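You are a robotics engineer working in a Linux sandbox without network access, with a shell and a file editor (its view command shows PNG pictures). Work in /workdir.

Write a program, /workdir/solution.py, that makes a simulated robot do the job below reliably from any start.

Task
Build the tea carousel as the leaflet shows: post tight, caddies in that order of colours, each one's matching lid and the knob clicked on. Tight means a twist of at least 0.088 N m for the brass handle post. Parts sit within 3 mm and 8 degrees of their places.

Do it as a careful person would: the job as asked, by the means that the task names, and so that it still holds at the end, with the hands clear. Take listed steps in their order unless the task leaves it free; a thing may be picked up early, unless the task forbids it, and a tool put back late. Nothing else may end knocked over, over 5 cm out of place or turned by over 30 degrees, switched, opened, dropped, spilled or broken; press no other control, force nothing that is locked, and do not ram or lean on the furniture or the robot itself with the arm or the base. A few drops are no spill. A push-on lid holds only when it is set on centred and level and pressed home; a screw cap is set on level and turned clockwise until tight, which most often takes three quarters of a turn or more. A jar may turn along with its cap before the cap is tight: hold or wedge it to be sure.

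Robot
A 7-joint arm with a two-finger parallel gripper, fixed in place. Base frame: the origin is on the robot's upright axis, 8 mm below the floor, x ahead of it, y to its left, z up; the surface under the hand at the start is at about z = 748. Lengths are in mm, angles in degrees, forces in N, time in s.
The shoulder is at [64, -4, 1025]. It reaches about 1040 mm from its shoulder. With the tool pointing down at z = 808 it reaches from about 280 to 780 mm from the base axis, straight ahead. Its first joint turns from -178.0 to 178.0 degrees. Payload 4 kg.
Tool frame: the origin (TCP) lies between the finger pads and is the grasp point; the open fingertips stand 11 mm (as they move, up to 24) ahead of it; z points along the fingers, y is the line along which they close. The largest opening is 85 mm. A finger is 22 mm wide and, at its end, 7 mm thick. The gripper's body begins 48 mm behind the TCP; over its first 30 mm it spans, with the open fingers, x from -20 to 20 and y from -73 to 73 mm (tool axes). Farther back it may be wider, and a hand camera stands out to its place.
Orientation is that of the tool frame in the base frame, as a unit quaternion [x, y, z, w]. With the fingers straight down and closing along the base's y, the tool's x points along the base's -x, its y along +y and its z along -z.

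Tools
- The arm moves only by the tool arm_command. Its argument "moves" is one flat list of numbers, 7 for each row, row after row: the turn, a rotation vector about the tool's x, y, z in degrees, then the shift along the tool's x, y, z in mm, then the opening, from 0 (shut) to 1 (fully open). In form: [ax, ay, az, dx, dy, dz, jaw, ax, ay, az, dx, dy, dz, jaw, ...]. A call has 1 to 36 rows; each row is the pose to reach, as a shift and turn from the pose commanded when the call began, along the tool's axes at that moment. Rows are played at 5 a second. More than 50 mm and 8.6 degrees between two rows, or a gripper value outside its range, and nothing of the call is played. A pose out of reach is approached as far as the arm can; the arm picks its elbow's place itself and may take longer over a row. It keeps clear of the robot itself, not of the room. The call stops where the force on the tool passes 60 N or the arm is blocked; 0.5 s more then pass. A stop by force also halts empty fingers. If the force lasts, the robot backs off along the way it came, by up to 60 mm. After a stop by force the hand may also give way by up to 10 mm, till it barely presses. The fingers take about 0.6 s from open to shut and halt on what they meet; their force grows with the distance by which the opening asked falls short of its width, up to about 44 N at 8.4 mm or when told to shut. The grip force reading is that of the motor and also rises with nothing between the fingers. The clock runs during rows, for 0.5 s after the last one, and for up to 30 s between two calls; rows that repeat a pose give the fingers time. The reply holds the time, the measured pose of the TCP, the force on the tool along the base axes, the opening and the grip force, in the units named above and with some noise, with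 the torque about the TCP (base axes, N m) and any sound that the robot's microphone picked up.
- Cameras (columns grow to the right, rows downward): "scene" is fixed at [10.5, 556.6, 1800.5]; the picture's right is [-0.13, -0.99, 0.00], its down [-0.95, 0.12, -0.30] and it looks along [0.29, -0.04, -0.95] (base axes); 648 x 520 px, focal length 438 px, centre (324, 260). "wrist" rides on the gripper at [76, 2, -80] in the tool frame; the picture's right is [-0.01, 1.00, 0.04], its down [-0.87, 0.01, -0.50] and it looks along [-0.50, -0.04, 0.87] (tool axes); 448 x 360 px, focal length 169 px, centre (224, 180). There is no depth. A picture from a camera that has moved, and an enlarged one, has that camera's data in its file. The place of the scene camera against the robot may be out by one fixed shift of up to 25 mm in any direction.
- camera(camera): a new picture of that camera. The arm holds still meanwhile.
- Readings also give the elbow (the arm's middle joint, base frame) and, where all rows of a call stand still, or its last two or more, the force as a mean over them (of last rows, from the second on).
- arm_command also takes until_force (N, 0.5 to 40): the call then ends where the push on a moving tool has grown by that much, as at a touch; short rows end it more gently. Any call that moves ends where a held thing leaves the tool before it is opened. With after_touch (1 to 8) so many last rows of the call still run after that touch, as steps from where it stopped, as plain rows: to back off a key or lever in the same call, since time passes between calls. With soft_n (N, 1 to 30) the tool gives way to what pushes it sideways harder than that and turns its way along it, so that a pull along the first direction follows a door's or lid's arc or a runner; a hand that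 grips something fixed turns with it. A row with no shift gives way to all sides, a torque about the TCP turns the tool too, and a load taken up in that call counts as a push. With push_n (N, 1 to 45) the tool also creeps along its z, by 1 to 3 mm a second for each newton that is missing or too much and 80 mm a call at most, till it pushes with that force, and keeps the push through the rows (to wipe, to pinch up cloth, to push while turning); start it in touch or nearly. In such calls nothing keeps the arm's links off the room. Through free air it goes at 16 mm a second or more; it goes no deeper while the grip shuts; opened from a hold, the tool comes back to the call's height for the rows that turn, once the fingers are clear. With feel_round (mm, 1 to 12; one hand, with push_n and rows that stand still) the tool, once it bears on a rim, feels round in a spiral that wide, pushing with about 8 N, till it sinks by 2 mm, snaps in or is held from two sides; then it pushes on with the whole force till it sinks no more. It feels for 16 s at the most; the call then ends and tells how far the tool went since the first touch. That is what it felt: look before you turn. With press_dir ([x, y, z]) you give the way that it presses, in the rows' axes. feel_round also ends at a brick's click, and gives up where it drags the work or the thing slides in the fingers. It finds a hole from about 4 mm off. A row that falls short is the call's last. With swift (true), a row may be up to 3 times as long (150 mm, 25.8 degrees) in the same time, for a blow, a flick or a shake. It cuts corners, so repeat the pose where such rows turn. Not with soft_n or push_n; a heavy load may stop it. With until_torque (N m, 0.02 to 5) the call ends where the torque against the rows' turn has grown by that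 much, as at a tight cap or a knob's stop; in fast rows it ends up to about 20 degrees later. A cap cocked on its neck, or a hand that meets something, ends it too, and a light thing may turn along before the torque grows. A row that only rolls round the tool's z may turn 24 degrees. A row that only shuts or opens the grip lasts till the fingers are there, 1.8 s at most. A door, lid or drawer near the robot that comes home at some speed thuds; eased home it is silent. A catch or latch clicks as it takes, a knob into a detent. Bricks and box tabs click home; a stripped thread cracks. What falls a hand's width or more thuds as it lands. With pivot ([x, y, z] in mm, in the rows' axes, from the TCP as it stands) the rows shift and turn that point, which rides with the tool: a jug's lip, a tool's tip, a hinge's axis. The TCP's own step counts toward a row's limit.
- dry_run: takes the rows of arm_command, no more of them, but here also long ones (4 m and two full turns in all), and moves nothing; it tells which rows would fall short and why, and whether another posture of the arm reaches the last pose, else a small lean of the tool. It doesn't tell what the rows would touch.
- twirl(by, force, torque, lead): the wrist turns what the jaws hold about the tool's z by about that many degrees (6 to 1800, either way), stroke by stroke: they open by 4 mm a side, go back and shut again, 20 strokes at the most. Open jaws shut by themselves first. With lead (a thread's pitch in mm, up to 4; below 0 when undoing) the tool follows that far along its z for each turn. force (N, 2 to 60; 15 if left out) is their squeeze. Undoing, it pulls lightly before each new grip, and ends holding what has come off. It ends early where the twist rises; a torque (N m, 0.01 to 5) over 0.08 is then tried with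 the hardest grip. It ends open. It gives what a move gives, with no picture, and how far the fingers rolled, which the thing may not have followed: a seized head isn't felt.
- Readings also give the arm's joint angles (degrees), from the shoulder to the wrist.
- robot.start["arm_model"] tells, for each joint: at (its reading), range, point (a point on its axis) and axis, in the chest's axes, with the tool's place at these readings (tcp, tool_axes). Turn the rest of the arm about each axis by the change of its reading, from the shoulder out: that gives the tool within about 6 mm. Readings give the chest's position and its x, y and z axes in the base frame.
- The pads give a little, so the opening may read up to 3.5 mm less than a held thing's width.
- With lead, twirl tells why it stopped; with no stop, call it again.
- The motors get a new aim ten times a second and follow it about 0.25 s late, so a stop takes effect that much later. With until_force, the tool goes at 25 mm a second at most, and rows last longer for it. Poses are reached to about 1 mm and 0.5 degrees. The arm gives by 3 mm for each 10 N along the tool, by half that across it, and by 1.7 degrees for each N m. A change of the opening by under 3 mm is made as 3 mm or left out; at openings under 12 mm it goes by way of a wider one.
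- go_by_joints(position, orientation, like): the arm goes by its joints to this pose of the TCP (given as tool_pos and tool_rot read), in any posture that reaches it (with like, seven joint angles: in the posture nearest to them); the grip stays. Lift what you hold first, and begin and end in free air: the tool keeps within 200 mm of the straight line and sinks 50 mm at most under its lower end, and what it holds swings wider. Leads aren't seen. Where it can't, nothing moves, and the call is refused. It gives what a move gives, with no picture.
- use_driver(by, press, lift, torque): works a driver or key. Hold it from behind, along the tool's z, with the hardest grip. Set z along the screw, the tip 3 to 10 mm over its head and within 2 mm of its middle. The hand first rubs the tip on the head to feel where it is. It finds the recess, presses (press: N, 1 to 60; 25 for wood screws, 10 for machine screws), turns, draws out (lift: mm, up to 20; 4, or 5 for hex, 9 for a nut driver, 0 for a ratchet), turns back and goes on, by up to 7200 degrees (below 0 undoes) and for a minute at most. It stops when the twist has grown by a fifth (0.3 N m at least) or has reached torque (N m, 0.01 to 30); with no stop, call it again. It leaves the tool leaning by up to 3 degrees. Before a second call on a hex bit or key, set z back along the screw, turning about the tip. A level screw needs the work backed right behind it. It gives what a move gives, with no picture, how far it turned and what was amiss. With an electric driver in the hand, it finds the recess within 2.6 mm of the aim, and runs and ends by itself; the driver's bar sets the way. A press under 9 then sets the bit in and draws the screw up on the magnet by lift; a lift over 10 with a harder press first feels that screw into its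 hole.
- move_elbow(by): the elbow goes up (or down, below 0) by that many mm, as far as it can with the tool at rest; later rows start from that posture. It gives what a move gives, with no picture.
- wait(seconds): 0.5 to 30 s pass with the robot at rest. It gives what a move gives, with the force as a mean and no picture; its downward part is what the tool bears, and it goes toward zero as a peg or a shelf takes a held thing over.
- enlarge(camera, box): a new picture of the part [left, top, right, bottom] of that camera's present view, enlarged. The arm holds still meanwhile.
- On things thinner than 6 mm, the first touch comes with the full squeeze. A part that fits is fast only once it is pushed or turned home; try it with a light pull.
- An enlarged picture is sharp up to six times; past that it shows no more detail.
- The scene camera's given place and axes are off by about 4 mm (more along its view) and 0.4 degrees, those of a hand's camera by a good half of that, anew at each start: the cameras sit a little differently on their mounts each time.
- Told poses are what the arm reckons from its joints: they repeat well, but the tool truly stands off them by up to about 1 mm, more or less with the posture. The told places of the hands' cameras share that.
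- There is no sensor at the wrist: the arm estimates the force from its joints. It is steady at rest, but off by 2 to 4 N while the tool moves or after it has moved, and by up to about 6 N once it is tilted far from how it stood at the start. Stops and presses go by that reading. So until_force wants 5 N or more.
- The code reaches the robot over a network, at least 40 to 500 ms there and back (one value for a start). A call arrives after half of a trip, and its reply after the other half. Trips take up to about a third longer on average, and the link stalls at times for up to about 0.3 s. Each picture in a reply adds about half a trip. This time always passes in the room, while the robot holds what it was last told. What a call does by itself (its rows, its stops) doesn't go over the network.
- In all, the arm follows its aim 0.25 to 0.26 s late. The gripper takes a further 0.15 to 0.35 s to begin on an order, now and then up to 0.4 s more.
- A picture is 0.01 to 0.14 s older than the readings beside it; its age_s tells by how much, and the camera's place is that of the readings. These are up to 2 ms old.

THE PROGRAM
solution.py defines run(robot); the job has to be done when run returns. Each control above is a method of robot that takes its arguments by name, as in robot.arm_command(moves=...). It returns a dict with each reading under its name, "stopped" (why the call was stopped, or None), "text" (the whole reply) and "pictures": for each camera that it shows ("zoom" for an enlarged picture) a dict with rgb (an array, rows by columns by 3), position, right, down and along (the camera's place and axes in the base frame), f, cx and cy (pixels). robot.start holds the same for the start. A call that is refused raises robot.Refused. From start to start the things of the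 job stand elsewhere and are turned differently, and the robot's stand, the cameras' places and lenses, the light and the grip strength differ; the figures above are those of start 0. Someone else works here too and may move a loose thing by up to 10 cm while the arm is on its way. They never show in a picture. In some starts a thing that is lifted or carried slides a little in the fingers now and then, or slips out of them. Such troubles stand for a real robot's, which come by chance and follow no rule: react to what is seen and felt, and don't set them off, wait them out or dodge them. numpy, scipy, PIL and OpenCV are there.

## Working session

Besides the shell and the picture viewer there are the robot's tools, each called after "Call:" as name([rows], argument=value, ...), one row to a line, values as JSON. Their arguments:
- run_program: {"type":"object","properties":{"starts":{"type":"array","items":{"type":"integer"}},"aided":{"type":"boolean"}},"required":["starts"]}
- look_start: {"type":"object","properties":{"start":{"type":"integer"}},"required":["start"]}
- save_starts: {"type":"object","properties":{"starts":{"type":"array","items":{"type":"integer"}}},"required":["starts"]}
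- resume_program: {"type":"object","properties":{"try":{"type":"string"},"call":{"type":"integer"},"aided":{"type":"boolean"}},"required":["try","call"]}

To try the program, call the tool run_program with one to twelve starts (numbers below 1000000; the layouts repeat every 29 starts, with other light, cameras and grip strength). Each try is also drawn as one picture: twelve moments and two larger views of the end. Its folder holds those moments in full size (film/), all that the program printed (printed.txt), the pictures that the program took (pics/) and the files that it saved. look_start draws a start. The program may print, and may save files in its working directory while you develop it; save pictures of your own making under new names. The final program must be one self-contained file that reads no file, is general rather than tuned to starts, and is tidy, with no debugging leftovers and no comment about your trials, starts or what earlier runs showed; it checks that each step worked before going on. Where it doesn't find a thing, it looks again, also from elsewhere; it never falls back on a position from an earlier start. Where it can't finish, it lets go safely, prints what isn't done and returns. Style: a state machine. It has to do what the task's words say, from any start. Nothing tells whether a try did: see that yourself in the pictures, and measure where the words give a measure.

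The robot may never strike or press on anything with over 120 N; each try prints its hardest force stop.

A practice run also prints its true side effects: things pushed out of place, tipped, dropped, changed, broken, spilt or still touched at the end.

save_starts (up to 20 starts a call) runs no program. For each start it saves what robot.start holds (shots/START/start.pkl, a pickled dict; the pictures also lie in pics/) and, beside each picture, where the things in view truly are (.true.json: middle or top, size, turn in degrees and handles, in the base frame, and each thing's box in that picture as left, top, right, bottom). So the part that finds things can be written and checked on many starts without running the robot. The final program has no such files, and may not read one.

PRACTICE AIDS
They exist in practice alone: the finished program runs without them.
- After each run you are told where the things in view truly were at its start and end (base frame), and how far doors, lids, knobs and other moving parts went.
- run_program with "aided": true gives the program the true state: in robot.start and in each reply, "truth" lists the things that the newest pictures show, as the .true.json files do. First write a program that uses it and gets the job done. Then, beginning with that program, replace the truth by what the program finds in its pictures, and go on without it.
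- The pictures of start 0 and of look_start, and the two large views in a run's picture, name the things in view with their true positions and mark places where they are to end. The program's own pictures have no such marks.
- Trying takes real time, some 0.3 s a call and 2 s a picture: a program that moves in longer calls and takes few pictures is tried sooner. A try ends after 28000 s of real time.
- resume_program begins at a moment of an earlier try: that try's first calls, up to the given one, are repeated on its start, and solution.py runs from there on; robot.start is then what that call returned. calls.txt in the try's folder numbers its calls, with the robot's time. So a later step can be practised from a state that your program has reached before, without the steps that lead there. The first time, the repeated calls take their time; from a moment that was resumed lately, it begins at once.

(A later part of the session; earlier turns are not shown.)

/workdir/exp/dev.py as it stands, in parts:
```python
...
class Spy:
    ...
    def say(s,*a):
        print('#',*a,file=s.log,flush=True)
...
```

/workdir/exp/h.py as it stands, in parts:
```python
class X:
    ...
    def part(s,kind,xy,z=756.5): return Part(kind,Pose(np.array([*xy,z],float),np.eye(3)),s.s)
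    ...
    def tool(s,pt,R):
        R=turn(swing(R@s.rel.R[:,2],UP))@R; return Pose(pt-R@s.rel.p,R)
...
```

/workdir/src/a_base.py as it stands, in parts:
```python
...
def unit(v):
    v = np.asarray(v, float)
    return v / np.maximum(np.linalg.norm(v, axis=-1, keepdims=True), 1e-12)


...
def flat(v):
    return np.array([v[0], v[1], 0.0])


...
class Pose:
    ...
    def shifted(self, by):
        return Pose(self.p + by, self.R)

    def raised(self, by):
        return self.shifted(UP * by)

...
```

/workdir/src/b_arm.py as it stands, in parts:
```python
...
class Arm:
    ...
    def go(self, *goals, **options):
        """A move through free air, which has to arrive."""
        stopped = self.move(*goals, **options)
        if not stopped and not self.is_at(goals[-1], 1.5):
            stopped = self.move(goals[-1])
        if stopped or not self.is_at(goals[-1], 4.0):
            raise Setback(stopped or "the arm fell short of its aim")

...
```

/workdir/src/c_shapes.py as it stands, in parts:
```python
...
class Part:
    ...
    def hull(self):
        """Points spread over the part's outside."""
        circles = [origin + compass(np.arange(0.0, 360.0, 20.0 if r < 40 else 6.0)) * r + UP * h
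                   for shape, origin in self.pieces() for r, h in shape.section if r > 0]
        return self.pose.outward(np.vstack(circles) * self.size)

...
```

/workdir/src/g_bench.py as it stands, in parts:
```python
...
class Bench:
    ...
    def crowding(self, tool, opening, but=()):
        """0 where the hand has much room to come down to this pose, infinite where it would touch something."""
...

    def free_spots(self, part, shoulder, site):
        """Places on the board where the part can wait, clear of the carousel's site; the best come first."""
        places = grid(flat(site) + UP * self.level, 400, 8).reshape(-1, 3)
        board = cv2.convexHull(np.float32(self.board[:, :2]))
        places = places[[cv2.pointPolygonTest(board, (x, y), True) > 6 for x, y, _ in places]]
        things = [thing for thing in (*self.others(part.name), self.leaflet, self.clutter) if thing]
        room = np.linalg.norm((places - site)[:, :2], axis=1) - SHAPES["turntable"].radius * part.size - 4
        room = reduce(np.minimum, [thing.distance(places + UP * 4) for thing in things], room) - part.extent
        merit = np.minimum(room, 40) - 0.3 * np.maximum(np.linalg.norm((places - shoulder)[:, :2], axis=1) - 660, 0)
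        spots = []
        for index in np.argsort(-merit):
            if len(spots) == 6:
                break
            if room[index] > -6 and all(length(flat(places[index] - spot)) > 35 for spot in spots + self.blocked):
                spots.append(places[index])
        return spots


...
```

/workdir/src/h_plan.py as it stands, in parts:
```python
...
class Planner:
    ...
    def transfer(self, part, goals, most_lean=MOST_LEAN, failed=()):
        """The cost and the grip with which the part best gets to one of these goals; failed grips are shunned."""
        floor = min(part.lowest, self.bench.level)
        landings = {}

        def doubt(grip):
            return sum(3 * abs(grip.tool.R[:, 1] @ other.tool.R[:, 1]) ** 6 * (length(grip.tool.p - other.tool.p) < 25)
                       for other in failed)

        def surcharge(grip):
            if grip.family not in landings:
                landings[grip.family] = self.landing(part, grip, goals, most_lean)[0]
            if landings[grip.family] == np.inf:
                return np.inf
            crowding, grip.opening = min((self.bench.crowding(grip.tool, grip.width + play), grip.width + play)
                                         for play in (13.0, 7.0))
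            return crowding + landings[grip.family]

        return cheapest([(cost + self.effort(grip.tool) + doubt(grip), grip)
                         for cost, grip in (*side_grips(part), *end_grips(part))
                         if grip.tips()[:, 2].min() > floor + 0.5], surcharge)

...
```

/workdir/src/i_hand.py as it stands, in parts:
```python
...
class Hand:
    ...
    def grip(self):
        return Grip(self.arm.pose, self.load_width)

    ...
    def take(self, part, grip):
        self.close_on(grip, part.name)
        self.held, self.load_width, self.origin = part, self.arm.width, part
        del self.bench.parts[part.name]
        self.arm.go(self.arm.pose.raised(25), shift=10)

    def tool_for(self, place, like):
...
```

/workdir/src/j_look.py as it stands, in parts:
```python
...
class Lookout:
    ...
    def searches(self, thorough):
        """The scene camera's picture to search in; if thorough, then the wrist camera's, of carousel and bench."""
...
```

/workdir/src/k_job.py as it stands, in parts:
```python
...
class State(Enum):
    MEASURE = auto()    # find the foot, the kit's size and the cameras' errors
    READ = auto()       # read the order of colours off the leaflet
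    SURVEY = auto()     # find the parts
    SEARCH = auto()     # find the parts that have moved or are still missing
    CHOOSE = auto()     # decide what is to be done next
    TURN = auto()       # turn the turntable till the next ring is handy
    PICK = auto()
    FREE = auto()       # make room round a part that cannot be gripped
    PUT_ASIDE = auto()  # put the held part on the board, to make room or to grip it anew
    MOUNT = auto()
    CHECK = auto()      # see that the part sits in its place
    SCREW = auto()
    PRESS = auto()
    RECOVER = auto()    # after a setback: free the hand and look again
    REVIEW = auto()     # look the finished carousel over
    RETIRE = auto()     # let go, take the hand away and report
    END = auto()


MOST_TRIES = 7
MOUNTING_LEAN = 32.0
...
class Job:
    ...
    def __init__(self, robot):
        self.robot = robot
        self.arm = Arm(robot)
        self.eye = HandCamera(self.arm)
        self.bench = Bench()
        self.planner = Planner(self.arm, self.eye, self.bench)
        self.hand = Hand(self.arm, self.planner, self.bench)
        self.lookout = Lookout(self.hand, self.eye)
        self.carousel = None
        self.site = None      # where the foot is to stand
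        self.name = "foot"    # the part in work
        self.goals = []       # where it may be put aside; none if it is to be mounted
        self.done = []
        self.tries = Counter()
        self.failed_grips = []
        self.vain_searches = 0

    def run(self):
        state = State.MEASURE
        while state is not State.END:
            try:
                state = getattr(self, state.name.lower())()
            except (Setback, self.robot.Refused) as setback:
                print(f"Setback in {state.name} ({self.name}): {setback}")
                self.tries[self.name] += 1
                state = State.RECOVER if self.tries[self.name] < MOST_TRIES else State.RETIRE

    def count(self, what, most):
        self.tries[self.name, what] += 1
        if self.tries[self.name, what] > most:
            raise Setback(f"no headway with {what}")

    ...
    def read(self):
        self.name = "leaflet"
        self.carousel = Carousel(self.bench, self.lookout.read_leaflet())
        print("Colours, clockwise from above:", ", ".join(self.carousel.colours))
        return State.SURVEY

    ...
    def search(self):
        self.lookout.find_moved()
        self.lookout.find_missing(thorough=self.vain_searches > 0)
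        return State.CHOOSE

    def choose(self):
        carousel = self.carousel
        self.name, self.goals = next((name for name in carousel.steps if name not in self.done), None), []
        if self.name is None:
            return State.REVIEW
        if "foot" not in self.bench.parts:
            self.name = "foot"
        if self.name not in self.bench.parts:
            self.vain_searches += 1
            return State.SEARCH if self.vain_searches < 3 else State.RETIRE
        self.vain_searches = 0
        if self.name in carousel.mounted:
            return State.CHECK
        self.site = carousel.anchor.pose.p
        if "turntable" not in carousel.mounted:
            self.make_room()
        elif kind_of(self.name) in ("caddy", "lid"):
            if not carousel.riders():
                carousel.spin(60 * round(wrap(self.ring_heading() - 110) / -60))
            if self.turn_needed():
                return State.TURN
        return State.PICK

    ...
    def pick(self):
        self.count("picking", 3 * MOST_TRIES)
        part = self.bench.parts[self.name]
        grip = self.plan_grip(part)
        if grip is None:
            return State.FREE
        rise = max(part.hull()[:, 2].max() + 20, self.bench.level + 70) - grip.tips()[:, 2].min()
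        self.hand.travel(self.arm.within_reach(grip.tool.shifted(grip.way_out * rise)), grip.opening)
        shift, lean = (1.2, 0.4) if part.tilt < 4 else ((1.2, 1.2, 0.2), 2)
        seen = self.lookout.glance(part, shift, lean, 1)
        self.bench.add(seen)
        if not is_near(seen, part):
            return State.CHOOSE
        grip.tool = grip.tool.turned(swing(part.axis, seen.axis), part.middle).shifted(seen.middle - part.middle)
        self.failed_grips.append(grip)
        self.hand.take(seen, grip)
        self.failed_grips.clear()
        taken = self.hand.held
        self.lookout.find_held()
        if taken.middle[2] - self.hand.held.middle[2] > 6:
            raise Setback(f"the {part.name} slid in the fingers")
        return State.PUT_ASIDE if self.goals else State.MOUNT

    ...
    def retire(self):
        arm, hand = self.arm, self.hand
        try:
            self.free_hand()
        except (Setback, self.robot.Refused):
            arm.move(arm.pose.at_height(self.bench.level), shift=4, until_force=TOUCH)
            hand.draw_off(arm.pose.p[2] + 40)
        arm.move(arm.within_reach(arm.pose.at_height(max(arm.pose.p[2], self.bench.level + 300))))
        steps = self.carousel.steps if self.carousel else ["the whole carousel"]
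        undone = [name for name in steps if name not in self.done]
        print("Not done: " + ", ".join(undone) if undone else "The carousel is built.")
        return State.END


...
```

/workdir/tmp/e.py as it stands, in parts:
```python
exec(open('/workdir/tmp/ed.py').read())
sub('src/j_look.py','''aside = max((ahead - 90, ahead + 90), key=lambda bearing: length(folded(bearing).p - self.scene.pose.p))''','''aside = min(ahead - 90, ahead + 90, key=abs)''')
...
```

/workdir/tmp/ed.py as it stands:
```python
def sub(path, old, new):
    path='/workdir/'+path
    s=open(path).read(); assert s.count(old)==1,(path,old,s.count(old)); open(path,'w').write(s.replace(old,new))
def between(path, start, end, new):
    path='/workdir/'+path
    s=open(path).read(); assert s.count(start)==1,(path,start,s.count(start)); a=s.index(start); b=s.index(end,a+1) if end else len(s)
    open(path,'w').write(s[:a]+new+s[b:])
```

```bash
cd /workdir && cat > tmp/e1.py <<'EOF'
exec(open('tmp/ed.py').read())
sub('src/g_bench.py','''    def free_spots(self, part, shoulder, site):''','''    def out_from_under(self, part):
        """The level shift after which the turntable no longer hangs over the part."""
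        table = self.parts["turntable"] if "turntable" in self.mounted else None
        if table is None or part.lowest > table.lowest:
            return np.zeros(3)
        nearest = np.linalg.norm((part.hull() - table.pose.p)[:, :2], axis=1).min()
        return unit(flat(part.middle - table.pose.p)) * max(0.0, table.radius + 3 - nearest)

    def free_spots(self, part, shoulder, site):''')
sub('src/h_plan.py','''        floor = min(part.lowest, self.bench.level)
        landings = {}
''','''        floor, aside = min(part.lowest, self.bench.level), self.bench.out_from_under(part)
        landings = {}
''')
sub('src/h_plan.py','''            return crowding + landings[grip.family]
''','''            if aside.any():
                crowding += self.bench.crowding(grip.tool.shifted(aside), grip.width, [part.name])
            return crowding + landings[grip.family]
''')
sub('src/i_hand.py','''        self.arm.go(self.arm.pose.raised(25), shift=10)
''','''        aside = self.bench.out_from_under(part)
        if aside.any():
            self.arm.go(self.arm.pose.raised(2).shifted(aside), shift=6)
        self.arm.go(self.arm.pose.raised(25), shift=10)
''')
sub('src/k_job.py','''    RETIRE = auto()     # let go, take the hand away and report
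''','''    RETIRE = auto()     # let go and take the hand away
    REPORT = auto()
''')
sub('src/k_job.py','MOST_TRIES = 7','MOST_TRIES = 10')
sub('src/k_job.py','''        self.vain_searches = 0

    def run(self):''','''        self.searches = Counter()  # how often each part that is missing has been searched for

    def run(self):''')
between('src/k_job.py','''            except (Setback, self.robot.Refused) as setback:''','''    def count(self''','''            except Exception as setback:  # whatever went wrong, the hand has to let go safely
                print(f"Setback in {state.name} ({self.name}): {setback}")
                self.tries[self.name] += 1
                if state is State.RETIRE:
                    state = State.REPORT
                else:
                    state = State.RECOVER if self.tries[self.name] < MOST_TRIES else State.RETIRE

''')
sub('src/k_job.py','thorough=self.vain_searches > 0)','thorough=bool(self.searches))')
between('src/k_job.py','''        if "foot" not in self.bench.parts:
            self.name = "foot"''','''        if self.name in carousel.mounted:''','''        missing = [name for name in ("foot", *carousel.steps) if name not in self.bench.parts]
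        self.searches = Counter({name: self.searches[name] for name in missing})
        if any(self.searches[name] < (2 if name in ("foot", self.name) else 1) for name in missing):
            self.searches.update(missing)
            return State.SEARCH
        if "foot" in missing or self.name in missing:
            return State.RETIRE
''')
sub('src/k_job.py','''        if grip is None:
            return State.FREE
''','''        if grip is None or len(self.failed_grips) > 1:
            return State.FREE
''')
sub('src/k_job.py','''        part = self.bench.parts[self.name]
        gaps = {''','''        part = self.bench.parts[self.name]
        self.failed_grips.clear()
        gaps = {''')
sub('src/k_job.py','''        steps = self.carousel.steps if self.carousel''','''        return State.REPORT

    def report(self):
        steps = self.carousel.steps if self.carousel''')
EOF
python3 tmp/e1.py; cat tmp/ed.py; sed -n 40,120p src/k_job.py; cat exp/full.py
```

```text
def sub(path, old, new):
    path='/workdir/'+path
    s=open(path).read(); assert s.count(old)==1,(path,old,s.count(old)); open(path,'w').write(s.replace(old,new))
def between(path, start, end, new):
    path='/workdir/'+path
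    s=open(path).read(); assert s.count(start)==1,(path,start,s.count(start)); a=s.index(start); b=s.index(end,a+1) if end else len(s)
    open(path,'w').write(s[:a]+new+s[b:])
        self.arm = Arm(robot)
        self.eye = HandCamera(self.arm)
        self.bench = Bench()
        self.planner = Planner(self.arm, self.eye, self.bench)
        self.hand = Hand(self.arm, self.planner, self.bench)
        self.lookout = Lookout(self.hand, self.eye)
        self.carousel = None
        self.site = None      # where the foot is to stand
        self.name = "foot"    # the part in work
        self.goals = []       # where it may be put aside; none if it is to be mounted
        self.done = []
        self.tries = Counter()
        self.failed_grips = []
        self.searches = Counter()  # how often each part that is missing has been searched for

    def run(self):
        state = State.MEASURE
        while state is not State.END:
            try:
                state = getattr(self, state.name.lower())()
            except Exception as setback:  # whatever went wrong, the hand has to let go safely
                print(f"Setback in {state.name} ({self.name}): {setback}")
                self.tries[self.name] += 1
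                if state is State.RETIRE:
                    state = State.REPORT
                else:
                    state = State.RECOVER if self.tries[self.name] < MOST_TRIES else State.RETIRE

    def count(self, what, most):
        self.tries[self.name, what] += 1
        if self.tries[self.name, what] > most:
            raise Setback(f"no headway with {what}")

    def measure(self):
        self.lookout.measure_kit(thorough=self.tries["foot"] > 1)
        return State.READ

    def read(self):
        self.name = "leaflet"
        self.carousel = Carousel(self.bench, self.lookout.read_leaflet())
        print("Colours, clockwise from above:", ", ".join(self.carousel.colours))
        return State.SURVEY

    def survey(self):
        self.lookout.find_missing(thorough=False)
        return State.SEARCH

    def search(self):
        self.lookout.find_moved()
        self.lookout.find_missing(thorough=bool(self.searches))
        return State.CHOOSE

    def choose(self):
        carousel = self.carousel
        self.name, self.goals = next((name for name in carousel.steps if name not in self.done), None), []
        if self.name is None:
            return State.REVIEW
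        missing = [name for name in ("foot", *carousel.steps) if name not in self.bench.parts]
        self.searches = Counter({name: self.searches[name] for name in missing})
        if any(self.searches[name] < (2 if name in ("foot", self.name) else 1) for name in missing):
            self.searches.update(missing)
            return State.SEARCH
        if "foot" in missing or self.name in missing:
            return State.RETIRE
        if self.name in carousel.mounted:
            return State.CHECK
        self.site = carousel.anchor.pose.p
        if "turntable" not in carousel.mounted:
            self.make_room()
        elif kind_of(self.name) in ("caddy", "lid"):
            if not carousel.riders():
                carousel.spin(60 * round(wrap(self.ring_heading() - 110) / -60))
            if self.turn_needed():
                return State.TURN
        return State.PICK

    def make_room(self):
        """Turns first to parts that the turntable would cover, and then to a foot that stands too far off."""
        foot = self.bench.parts["foot"]
        away = flat(foot.pose.p - self.arm.shoulder)
        if length(away) > EASY_REACH + 8 and self.name == "bearing":
def _pk(p): return (p.kind,p.pose.p,p.pose.R,p.size,p.colour,p.quality)
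def _d(p): return f'{p.name} {p.pose.p.round(1).tolist()} t{p.tilt:.1f} q{p.quality:.2f} e{evidence(p):.0f}'
def run(robot):
    robot=Spy(robot); say=robot.say; J=Job(robot); dump=[]; t0=time.time()
    pic=HandCamera.picture
    def picture(s,*a): v=pic(s,*a); v.n=robot.n; return v
    HandCamera.picture=picture
    def note(what,g,view,res,extra=None):
        dump.append(dict(what=what,n=view.n,guess=_pk(g),res=res and _pk(res),error=J.eye.error,white=view.white,level=J.bench.level,bench=[_pk(p) for p in J.bench.others()],held=J.hand.load and _pk(J.hand.held),extra=extra))
    def truth(p):
        c=[(length(np.array(t['centre'])-p.middle),n,t) for n,t in robot.truth.items()]
        if not c: return ''
        d,n,t=min(c,key=lambda x:x[0]); return f"| {n} {(p.middle-t['centre']).round(1).tolist()} t{t['tilt']}" if d<40 else '| nothing'
    idf=Lookout.identify
    def identify(s,g,view): r=idf(s,g,view); note('id',g,view,r); say('id',view.n,f'g{g.quality:.2f} t{g.tilt:.0f} ->',_d(r),'d',round(length(r.middle-g.middle),1),truth(r)); return r
    Lookout.identify=identify
    rf=Lookout.refit
    def refit(s,g,view,*a):
        try: r=rf(s,g,view,*a)
        except Setback: note('refit',g,view,None,a); say('refit',view.n,'FAILED',g.name); raise
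        note('refit',g,view,r,a); say('refit',view.n,_d(r),'d',(r.pose.p-g.pose.p).round(1).tolist(),truth(r)); return r
    Lookout.refit=refit
    fo=Lookout.follow
    def follow(s,c):
        a=c.anchor; fo(s,c); b=c.anchor; say('follow',robot.n,_d(b),'d',(b.pose.p-a.pose.p).round(1).tolist(),'spin',round(wrap(azimuth(b.pose.R[:,0])-azimuth(a.pose.R[:,0])),1),truth(b))
    Lookout.follow=follow
    tr=Planner.transfer
    def transfer(s,*a,**k): r=tr(s,*a,**k); say('plan',round(r[0],1),r[1] and (r[1].family[1:],round(lean_of(r[1].tool)),round(r[1].opening))); return r
    Planner.transfer=transfer
    for st in State:
        if st is State.END: continue
        def wrap_(st=st,f=getattr(J,st.name.lower())):
            def g():
                say('STATE',st.name,J.name,'n',robot.n,'t',robot.last['t'],'real',round(time.time()-t0))
                if DEV_STOP(J,st) and st is not State.RETIRE: return State.RETIRE
                try: return f()
                except Setback as e: say('SETBACK',st.name,J.name,e); raise
            return g
        setattr(J,st.name.lower(),wrap_())
    try: J.run()
    except Exception: traceback.print_exc(); say(traceback.format_exc())
    finally: pickle.dump(dump,open('dump.pkl','wb')); say('END real',round(time.time()-t0))
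def DEV_STOP(J,st): return sum(v for k,v in J.tries.items() if isinstance(k,str))>=12
```

```bash
cd /workdir && python3 - <<'EOF'
exec(open('tmp/ed.py').read())
sub('exp/full.py',"st is not State.RETIRE: return","st not in (State.RETIRE,State.REPORT): return")
sub('exp/full.py',"J.name,e); raise\n","J.name,e); raise\n                except Exception: say('SETBACK EXC',traceback.format_exc()); raise\n")
EOF
grep -n vain tmp/*.py exp/*.py; cat src/c_shapes.py src/d_view.py
```

```text
tmp/e1.py:32:sub('src/k_job.py','''        self.vain_searches = 0
tmp/e1.py:46:sub('src/k_job.py','thorough=self.vain_searches > 0)','thorough=bool(self.searches))')
# ---------------------------------------------------------------- shapes of the parts and of the hand

class Lathe:
    """A turned shape, given by its section: corners (radius, height), anticlockwise."""

    CELL, RIM = 0.25, 12.0

    def __init__(self, *section, skin=(), faint=()):
        self.section = np.array(section, float)
        self.skin = skin    # the sides of the section that show the part's own colour
        self.faint = faint  # the corners that make no clear edge in a picture
        self.radius, self.height = self.section.max(0)
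        size = (np.array([self.height + 2 * self.RIM, self.radius + self.RIM]) / self.CELL).astype(int)
        solid = np.zeros(size, np.uint8)
        cv2.fillPoly(solid, [np.round((self.section + [0, self.RIM]) / self.CELL).astype(np.int32)], 1)
        depth = np.maximum(ndimage.distance_transform_edt(solid) - 1, 0)
        self.field = (ndimage.distance_transform_edt(1 - solid) - depth) * self.CELL

    def distance(self, points):
        """The distance of points from the surface, below 0 inside."""
        r, h = np.hypot(points[..., 0], points[..., 1]), points[..., 2]
        near_r = np.minimum(r, self.radius + self.RIM - 1)
        near_h = np.clip(h, 1 - self.RIM, self.height + self.RIM - 1)
        cell = ((near_h + self.RIM) / self.CELL + 0.5).astype(int), (near_r / self.CELL + 0.5).astype(int)
        return self.field[cell] + np.hypot(r - near_r, h - near_h)

    def sides(self):
        return zip(self.section, np.roll(self.section, -1, 0))

    def outline(self, eye, spacing):
        """Points and tangents of the creases and of the silhouette as seen from eye."""
        points, tangents = [], []
        for index, ((r, h), (r2, h2)) in enumerate(self.sides()):
            if r > 0 and index not in self.faint:
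                angles = np.linspace(0, 360, int(max(12, 2 * np.pi * r / spacing)), endpoint=False)
                points.append(compass(angles) * r + UP * h)
                tangents.append(compass(angles + 90))
            if h2 - h > 2 and r > 0:
                cosine = (r + (r - r2) / (h2 - h) * (h - eye[2])) / max(np.hypot(*eye[:2]), 1e-6)
                if abs(cosine) < 1:
                    steps = np.linspace(0.12, 0.88, int(max(2, (h2 - h) / spacing)))[:, None]
                    for out in compass(azimuth(eye) + np.degrees(np.arccos(cosine)) * np.array([1, -1])):
                        run = out * (r2 - r) + UP * (h2 - h)
                        points.append(out * r + UP * h + steps * run)
                        tangents.append(np.tile(unit(run), (len(steps), 1)))
        return np.vstack(points), np.vstack(tangents)

    def surface(self, sides):
        """Points spread over these sides of the section, and the normals there."""
        points, normals = [], []
        out = compass(np.arange(0.0, 360.0, 12.0))
        for index, (a, b) in enumerate(self.sides()):
            if index in sides:
                along = unit(b - a)
                for t in np.linspace(0.2, 0.8, int(np.clip(length(b - a) / 4, 2, 6))):
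                    r, h = a + (b - a) * t
                    points.append(out * r + UP * h)
                    normals.append(out * along[1] - UP * along[0])
        return np.vstack(points), np.vstack(normals)


# The kit's proportions. Its size is measured at each start.
SHAPES = {
    "foot": Lathe((0, 0), (70, 0), (70, 15.2), (67, 18), (5.4, 18), (5.15, 73), (3.7, 73.5), (4, 84.5), (3, 86),
                  (0, 86), skin=(3,), faint=(6, 7)),
    "bearing": Lathe((5.7, 0), (26, 0), (26, 8), (6.95, 8), (5.7, 6.8), skin=(0, 2)),
    "turntable": Lathe((5.4, 0), (92, 0), (92, 8), (15, 8), (15, 44), (5.7, 44), skin=(2,)),
    "ring": Lathe((22.6, 8), (25.7, 8), (25.7, 22), (23.8, 22), (22.6, 20.6), faint=(0, 1)),
    "post": Lathe((5.3, 0), (14, 0), (14, 15), (12, 15), (9, 23), (9, 70), (4, 70), (4, 79), (3, 80), (0, 80),
                  (0, 14.5), (4.3, 14.5), (4.3, 1.1), skin=(1, 4), faint=(4,)),
    "knob": Lathe((5, 0), (13, 0), (13, 10.5), (17, 16), (17, 25), (11, 31), (0, 31), (0, 11), (5, 11),
                  skin=(1, 3, 4, 5)),
    "caddy": Lathe((0, 0), (22, 0), (22.2, 23.7), (22.2, 40), (22, 50), (20.5, 50), (20.5, 60), (19.5, 60),
                   (19.5, 54), (0, 54), skin=(0, 1, 3), faint=(8,)),
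    "lid": Lathe((21, 0), (23, 0), (23, 13.5), (21, 15.5), (0, 15.5), (0, 11), (21, 11), skin=(1, 3, 5)),
}
SHAPES["plate"] = SHAPES["turntable"]  # the turntable without its rings
RING_CIRCLE = 62.0

# Colours of faces turned up, as shares of the marble's white; LIGHTS is what other faces keep of them.
PAINTS = {"red": (0.85, 0.29, 0.29), "yellow": (1.10, 0.94, 0.30), "green": (0.29, 0.69, 0.44),
          "blue": (0.28, 0.48, 0.87), "white": (1.10, 1.12, 1.14), "black": (0.30, 0.31, 0.33)}
SIDE_PAINTS = {"red": (0.78, 0.29, 0.24), "yellow": (0.98, 0.78, 0.24), "green": (0.35, 0.53, 0.33),
               "blue": (0.33, 0.42, 0.68), "white": (1.00, 1.00, 0.96), "black": (0.29, 0.26, 0.20)}
MATERIALS = {"foot": (1.0, 1.0, 1.0), "bearing": (0.60, 0.73, 0.84), "turntable": (0.39, 0.30, 0.25),
             "post": (0.62, 0.53, 0.16), "knob": (0.39, 0.30, 0.25)}
LIGHTS = np.array([(1.15, 1.15, 1.15), (0.95, 0.95, 0.95), (0.75, 0.75, 0.75), (0.82, 0.77, 0.72), (0.65, 0.57, 0.50),
                   (0.55, 0.53, 0.50)])


@dataclass(eq=False)
class Part:
    """One part of the kit. Its frame has its origin in the middle of its underside and z along its axis."""
    kind: str
    pose: Pose
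    size: float
    colour: str = ""
    quality: float = 0.0  # how well a picture bears out this pose, from 0 to 1
    outline_seen: float = 0.0  # the length of the edges on which that rests
    shade: tuple = None  # its colour as that picture shows it

    @property
    def name(self):
        return f"{self.colour} {self.kind}".strip()

    @property
    def shape(self):
        return SHAPES[self.kind]

    @property
    def axis(self):
        return self.pose.R[:, 2]

    @property
    def tilt(self):
        return angle_between(self.axis, UP)

    @property
    def radius(self):
        return self.shape.radius * self.size

    @property
    def height(self):
        return self.shape.height * self.size

    @property
    def extent(self):
        return float(np.hypot(self.radius, self.height / 2))

    @property
    def middle(self):
        return self.on_axis(self.shape.height / 2)

    @property
    def top(self):
        return self.on_axis(self.shape.height)

    @property
    def lowest(self):
        r, h = self.shape.section.T * self.size
        return float(self.pose.p[2] + np.min(h * self.axis[2] - r * np.hypot(*self.axis[:2])))

    def on_axis(self, height):
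        return self.pose.p + self.axis * height * self.size

    def hull(self):
        """Points spread over the part's outside."""
        circles = [origin + compass(np.arange(0.0, 360.0, 20.0 if r < 40 else 6.0)) * r + UP * h
                   for shape, origin in self.pieces() for r, h in shape.section if r > 0]
        return self.pose.outward(np.vstack(circles) * self.size)

    def at(self, pose):
        return replace(self, pose=pose)

    def flipped(self):
        return self.at(self.pose.turned(across(self.axis)[0] * 180, self.middle))

    def resting(self, axis, place):
        """The part with this axis, its middle over place and its lowest point at place's height."""
        part = self.at(Pose(np.zeros(3), turn(swing(self.axis, axis)) @ self.pose.R))
        return part.at(part.pose.shifted(place - flat(part.middle) - UP * part.lowest))

    def pieces(self):
        """The turned shapes that make up the part, each with its origin in the part's unscaled frame."""
        yield self.shape, np.zeros(3)
        if self.kind == "turntable":
            for out in compass(np.arange(6) * 60.0):
                yield SHAPES["ring"], out * RING_CIRCLE

    def distance(self, points):
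        own = self.pose.inward(points) / self.size
        return np.min([shape.distance(own - origin) for shape, origin in self.pieces()], 0) * self.size

    def hides(self, points, eye):
        """Which points lie behind this part as seen from eye."""
        ways = unit(eye - points)
        nearest = np.sum((self.middle - points) * ways, 1)
        miss = np.linalg.norm(points + ways * np.maximum(nearest, 0)[:, None] - self.middle, axis=1)
        hidden = np.zeros(len(points), bool)
        live = np.flatnonzero(miss < self.extent + 1)
        gone = np.maximum(nearest - self.extent, 0.8)
        for step in range(40):
            if not len(live):
                break
            gap = self.distance(points[live] + ways[live] * gone[live, None])
            hidden[live[gap < -0.3]] = True
            gone[live] += np.maximum(gap + 0.6, 0.6 + 0.15 * step)
            live = live[(gap >= -0.3) & (gone[live] < nearest[live] + self.extent)]
        return hidden

    def outline(self, view, others=(), spacing=2.0):
        """Points and tangents of the edges that this view shows."""
        eye = self.pose.inward(view.pose.p) / self.size
        found = [(origin, *shape.outline(eye - origin, spacing)) for shape, origin in self.pieces()]
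        points = self.pose.outward(np.vstack([origin + p for origin, p, _ in found]) * self.size)
        tangents = np.vstack([t for _, _, t in found]) @ self.pose.R.T
        seen = np.abs(np.sum(unit(points - view.pose.p) * tangents, 1)) < 0.97
        seen[seen] = view.shows(points[seen], (self, *others))
        return points[seen], tangents[seen]

    def skin(self, view, others=(), sides=None):
        """Points of the coloured surface that this view shows."""
        points, normals = self.shape.surface(sides or self.shape.skin)
        points, normals = self.pose.outward(points * self.size), normals @ self.pose.R.T
        points = points[np.sum(unit(view.pose.p - points) * normals, 1) > 0.12]
        return points[view.shows(points, (self, *others))]


def fingertip(opening):
    """How far the fingertips stand ahead of the TCP; they swing on 57 mm links."""
    return float(np.sqrt(57.15 ** 2 - (opening / 2 - 5.8) ** 2) - 32.8)


def hand_boxes(opening):
    """The hand as boxes (low corner, high corner) in the tool frame; the first two are the pads."""
    y, tip = opening / 2, fingertip(opening)
    finger = [((-11, y, tip - 38), (11, y + 7, tip)),
              ((-8, y + 7, tip - 42), (8, y + 13, tip - 7)),
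              ((-15, y + 1, tip - 55), (15, y + 15, tip - 38)),
              ((-18, y + 1, -70), (18, y + 32, tip - 46)),
              ((-18, 0, -97), (18, min(74, y + 58), -58))]
    boxes = []
    for low, high in finger:
        boxes += [(low, high), ((low[0], -high[1], low[2]), (high[0], -low[1], high[2]))]
    boxes += [((-20, -y - 10, -100), (20, y + 10, -49)),
              ((-38, -38, -310), (38, 38, -100)),
              ((-62, -20, -122), (-30, 20, -85)),
              ((64, -15, -120), (102, 15, -82)),
              ((35, -52, -172), (82, 52, -140))]
    return np.array(boxes, float)


@dataclass
class HandShadow:
    """The fingers as something that hides points from the wrist camera."""
    pose: Pose
    opening: float
    margin: float

    def hides(self, points, eye):
        boxes = hand_boxes(self.opening)[:11]
        start = self.pose.inward(eye)
        ways = (self.pose.inward(points) - start)[:, None] + 1e-9
        a, b = (boxes[:, 0] - self.margin - start) / ways, (boxes[:, 1] + self.margin - start) / ways
        enter, leave = np.minimum(a, b).max(2), np.maximum(a, b).min(2)
        return np.any((enter < leave) & (enter < 1) & (leave > 0), 1)


# ---------------------------------------------------------------- pictures

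def sample(image, pixels):
    """The image's values at these (column, row) places."""
    grid = np.asarray(pixels, np.float32).reshape(-1, 2)
    count = len(grid)
    padded = np.zeros((-(-max(count, 1) // 1024) * 1024, 2), np.float32)
    padded[:count] = grid
    values = cv2.remap(image, padded.reshape(-1, 1024, 2), None, cv2.INTER_LINEAR, borderMode=cv2.BORDER_REPLICATE)
    return values.reshape(-1, *image.shape[2:])[:count].reshape(*np.shape(pixels)[:-1], *image.shape[2:])


class View:
    """A picture with its pinhole camera, whose axes are right, down and along."""

    def __init__(self, rgb, pose, focal, centre, white=None):
        self.rgb, self.pose, self.focal, self.centre = np.asarray(rgb, np.float32), pose, focal, np.array(centre)
        self.blinds = ()
        pixels = self.rgb[::4, ::4].reshape(-1, 3)
        palest = pixels[pixels.min(1) >= np.percentile(pixels.min(1), 92)]
        self.white = np.median(palest, 0) if white is None else white
        self.span = np.array(self.rgb.shape[1::-1])
        log = np.log(cv2.GaussianBlur(self.rgb, (0, 0), 0.7) + 25.0)
        self.tones = cv2.transform(log, np.array([[0.35, 0.45, 0.2], [1.0, -1.0, 0.0], [0.35, 0.35, -0.7]]))
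        smooth = cv2.blur(self.tones, (1, 5))[::4]
        rise = np.linalg.norm(smooth[:, 2:] - smooth[:, :-2], axis=2) / 2
        self.grain = max(0.003, 2.8 * float(np.percentile(rise[rise > 0] if rise.any() else rise, 25)))

    @classmethod
    def of(cls, picture, white=None):
        axes = np.column_stack([picture["right"], picture["down"], picture["along"]])
        pose = Pose(np.array(picture["position"], float), Rotation.from_matrix(axes).as_matrix())
        return cls(picture["rgb"], pose, picture["f"], (picture["cx"] - 0.5, picture["cy"] - 0.5), white)

    def project(self, points):
        own = self.pose.inward(points)
        return own[..., :2] / np.maximum(own[..., 2:], 1e-3) * self.focal + self.centre

    def covers(self, points, border=3):
        pixels = self.project(points)
        return np.all((pixels > border) & (pixels < self.span - 1 - border), -1)

    def shows(self, points, things):
        """Which points are in the picture and not behind these things."""
        seen = self.covers(points)
        for thing in (*things, *self.blinds):
            seen[seen] = ~thing.hides(points[seen], self.pose.p)
        return seen

    def rays(self, pixels):
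        level = (np.asarray(pixels, float) - self.centre) / self.focal
        return np.concatenate([level, np.ones_like(level[..., :1])], -1) @ self.pose.R.T

    def ground(self, pixels, z):
        rays = self.rays(pixels)
        return self.pose.p + rays * (z - self.pose.p[2]) / np.minimum(rays[..., 2:], -1e-3)

    def box_round(self, points):
        """The box to enlarge so that it shows these points, six times at the most."""
        pixels = np.clip(self.project(points), 0, self.span)
        low, high = pixels.min(0), pixels.max(0)
        half = self.span / 2 * np.clip(np.max((high - low) / self.span), 1 / 6, 1)
        middle = np.clip((low + high) / 2, half, self.span - half)
        return [float(v) for v in (*(middle - half), *(middle + half))]

    def pixel_size(self, point):
        return float(self.pose.inward(point)[2] / self.focal)

    def colours(self, points):
        return sample(self.rgb, self.project(points)) / self.white

    def normals(self, points, tangents):
        along = unit(self.project(points + 0.1 * tangents) - self.project(points))
        return np.column_stack([-along[:, 1], along[:, 0]])

    def edges_near(self, pixels, normals, reach, most=8):
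        """For each pixel, the offsets along its normal of the clearest edges that run its way, and their weights."""
        offsets = np.arange(-reach - 2, reach + 3.0)
        along = np.column_stack([normals[:, 1], -normals[:, 0]])
        lines = pixels[:, None] + offsets[:, None] * normals[:, None]
        strips = np.array([sample(self.tones, lines + along[:, None] * t) for t in (-2.4, -1.2, 0, 1.2, 2.4)])
        mean = strips.mean(0)
        rise = np.linalg.norm(mean[:, 2:] - mean[:, :-2], axis=2) / 2
        askew = np.linalg.norm(strips[4] - strips[0], axis=2)[:, 2:-2] / 4.8
        left, mid, right = rise[:, :-2], rise[:, 1:-1], rise[:, 2:]
        weight = np.clip((mid - self.grain) / (mid + self.grain), 0, 1) * (mid > left) * (mid >= right)
        weight *= np.clip(1.6 - 2.0 * askew / (mid + 1e-6), 0, 1)
        place = offsets[2:-2] + 0.5 * (left - right) / np.minimum(left - 2 * mid + right, -1e-9) * (weight > 0)
        best = np.argsort(-weight, 1)[:, :most]
        return np.take_along_axis(place, best, 1), np.take_along_axis(weight, best, 1)


class Trace:
    """A part's expected edges in a view, with the picture's edges near them."""

    def __init__(self, part, view, others, reach, pivot):
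        self.view = view
        self.pixel = view.pixel_size(part.middle)
        self.spacing = max(part.extent / 22, 3 * self.pixel)
        self.points, tangents = part.outline(view, others, self.spacing)
        if len(self.points) < 12:
            raise Setback(f"the {part.name} is out of sight")
        self.pixels, self.normals = view.project(self.points), view.normals(self.points, tangents)
        self.offsets, self.weights = view.edges_near(self.pixels, self.normals, int(reach / self.pixel) + 3)
        by_shift = np.column_stack([np.sum((view.project(self.points + 0.01 * e) - self.pixels) * self.normals, 1)
                                    for e in np.eye(3)]) / 0.01
        self.slopes = np.hstack([by_shift, np.radians(np.cross(self.points - pivot, by_shift))])

    def agreement(self, changes, blur):
        """For changes of pose (shift, turn), how well each picture edge lies on its expected edge."""
        misses = self.offsets - (changes @ self.slopes.T)[..., None]
        return self.weights * np.maximum(0, 1 - (misses / (2.2 * max(0.7, blur / self.pixel))) ** 2) ** 2

    def pairs(self, change, blur):
        """The offset and weight of the best picture edge for each expected edge."""
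        agreement = self.agreement(change, blur)
        best = np.arange(len(agreement)), agreement.argmax(1)
        return self.offsets[best], agreement[best]


def fit(part, views, shift, lean, spin=0.0, others=()):
    """The part moved so that its edges lie on those of the views.

    shift (one value or three), lean and spin tell how unsure its pose is beforehand.
    """
    spread = np.maximum([*np.broadcast_to(shift, 3), lean, lean, spin if part.tilt < 40 else lean], 1e-4)
    chance = np.random.default_rng(0)
    moved = np.zeros(6)
    doubt = float(spread[:3].max() + np.radians(spread[3:].max()) * part.extent * 0.7)
    for share in (1.0, 0.4, 0.12, 0.0):
        traces = [Trace(part, view, others, 2.2 * share * doubt + 0.5, part.middle) for view in views]
        change, blur = np.zeros(6), 0.25 * share * doubt
        if share * doubt > 0.3:
            cloud = chance.normal(size=(300, 6)) * spread * max(share, 0.3)
            cloud[0] = 0
            for _ in range(5):
                merit = np.mean([t.agreement(cloud, blur).max(2).mean(1) for t in traces], 0)
                merit -= 0.002 * np.sum(((cloud + moved) / spread) ** 2, 1)
                elite = cloud[np.argsort(-merit)[:24]]
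                mixes = chance.normal(size=(200, len(elite))) / np.sqrt(len(elite))
                cloud = np.vstack([elite, elite[chance.integers(8, size=200)] + 0.7 * mixes @ (elite - elite.mean(0))])
                blur *= 0.75
            change = cloud[0]
        for _ in range(6):
            matrix, pull = np.diag(4 / spread ** 2), -4 * moved / spread ** 2
            for trace in traces:
                offsets, weights = trace.pairs(change, blur)
                matrix = matrix + trace.slopes.T @ (trace.slopes * weights[:, None])
                pull = pull + trace.slopes.T @ (offsets * weights)
            change, blur = np.linalg.solve(matrix, pull), blur * 0.8
        moved += change
        part = part.at(part.pose.turned(change[3:], part.middle).shifted(change[:3]))
        part.quality = float(np.mean([t.pairs(change, 0.15)[1].mean() for t in traces]))
        part.outline_seen = sum(len(t.points) * t.spacing for t in traces)
    return part


def stitch(whole, tiles, times):
    """One large picture from enlarged tiles, each brought to the exposure of the whole picture."""
    rough = cv2.resize(np.asarray(whole["rgb"], np.float32), None, fx=times, fy=times)
    large = dict(whole, rgb=rough.copy(), f=whole["f"] * times, cx=whole["cx"] * times, cy=whole["cy"] * times)
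    for tile in tiles:
        k = large["f"] / tile["f"]
        onto = np.array([[k, 0, large["cx"] - 0.5 - k * (tile["cx"] - 0.5)],
                         [0, k, large["cy"] - 0.5 - k * (tile["cy"] - 0.5)]])
        rgb, span = np.asarray(tile["rgb"], np.float32), rough.shape[1::-1]
        inside = cv2.warpAffine(np.ones(rgb.shape[:2], np.uint8), onto, span, flags=cv2.INTER_NEAREST) > 0
        fine = cv2.warpAffine(rgb, onto, span, borderMode=cv2.BORDER_REPLICATE)[inside]
        for channel in range(3):
            ranked = [np.sort(values[::7, channel]) + 1 for values in (fine, rough[inside])]
            fine[:, channel] *= np.average(ranked[1] / ranked[0], weights=ranked[0] ** 2 * (ranked[0] < 240) + 1e-6)
        large["rgb"][inside] = fine
    return large
```

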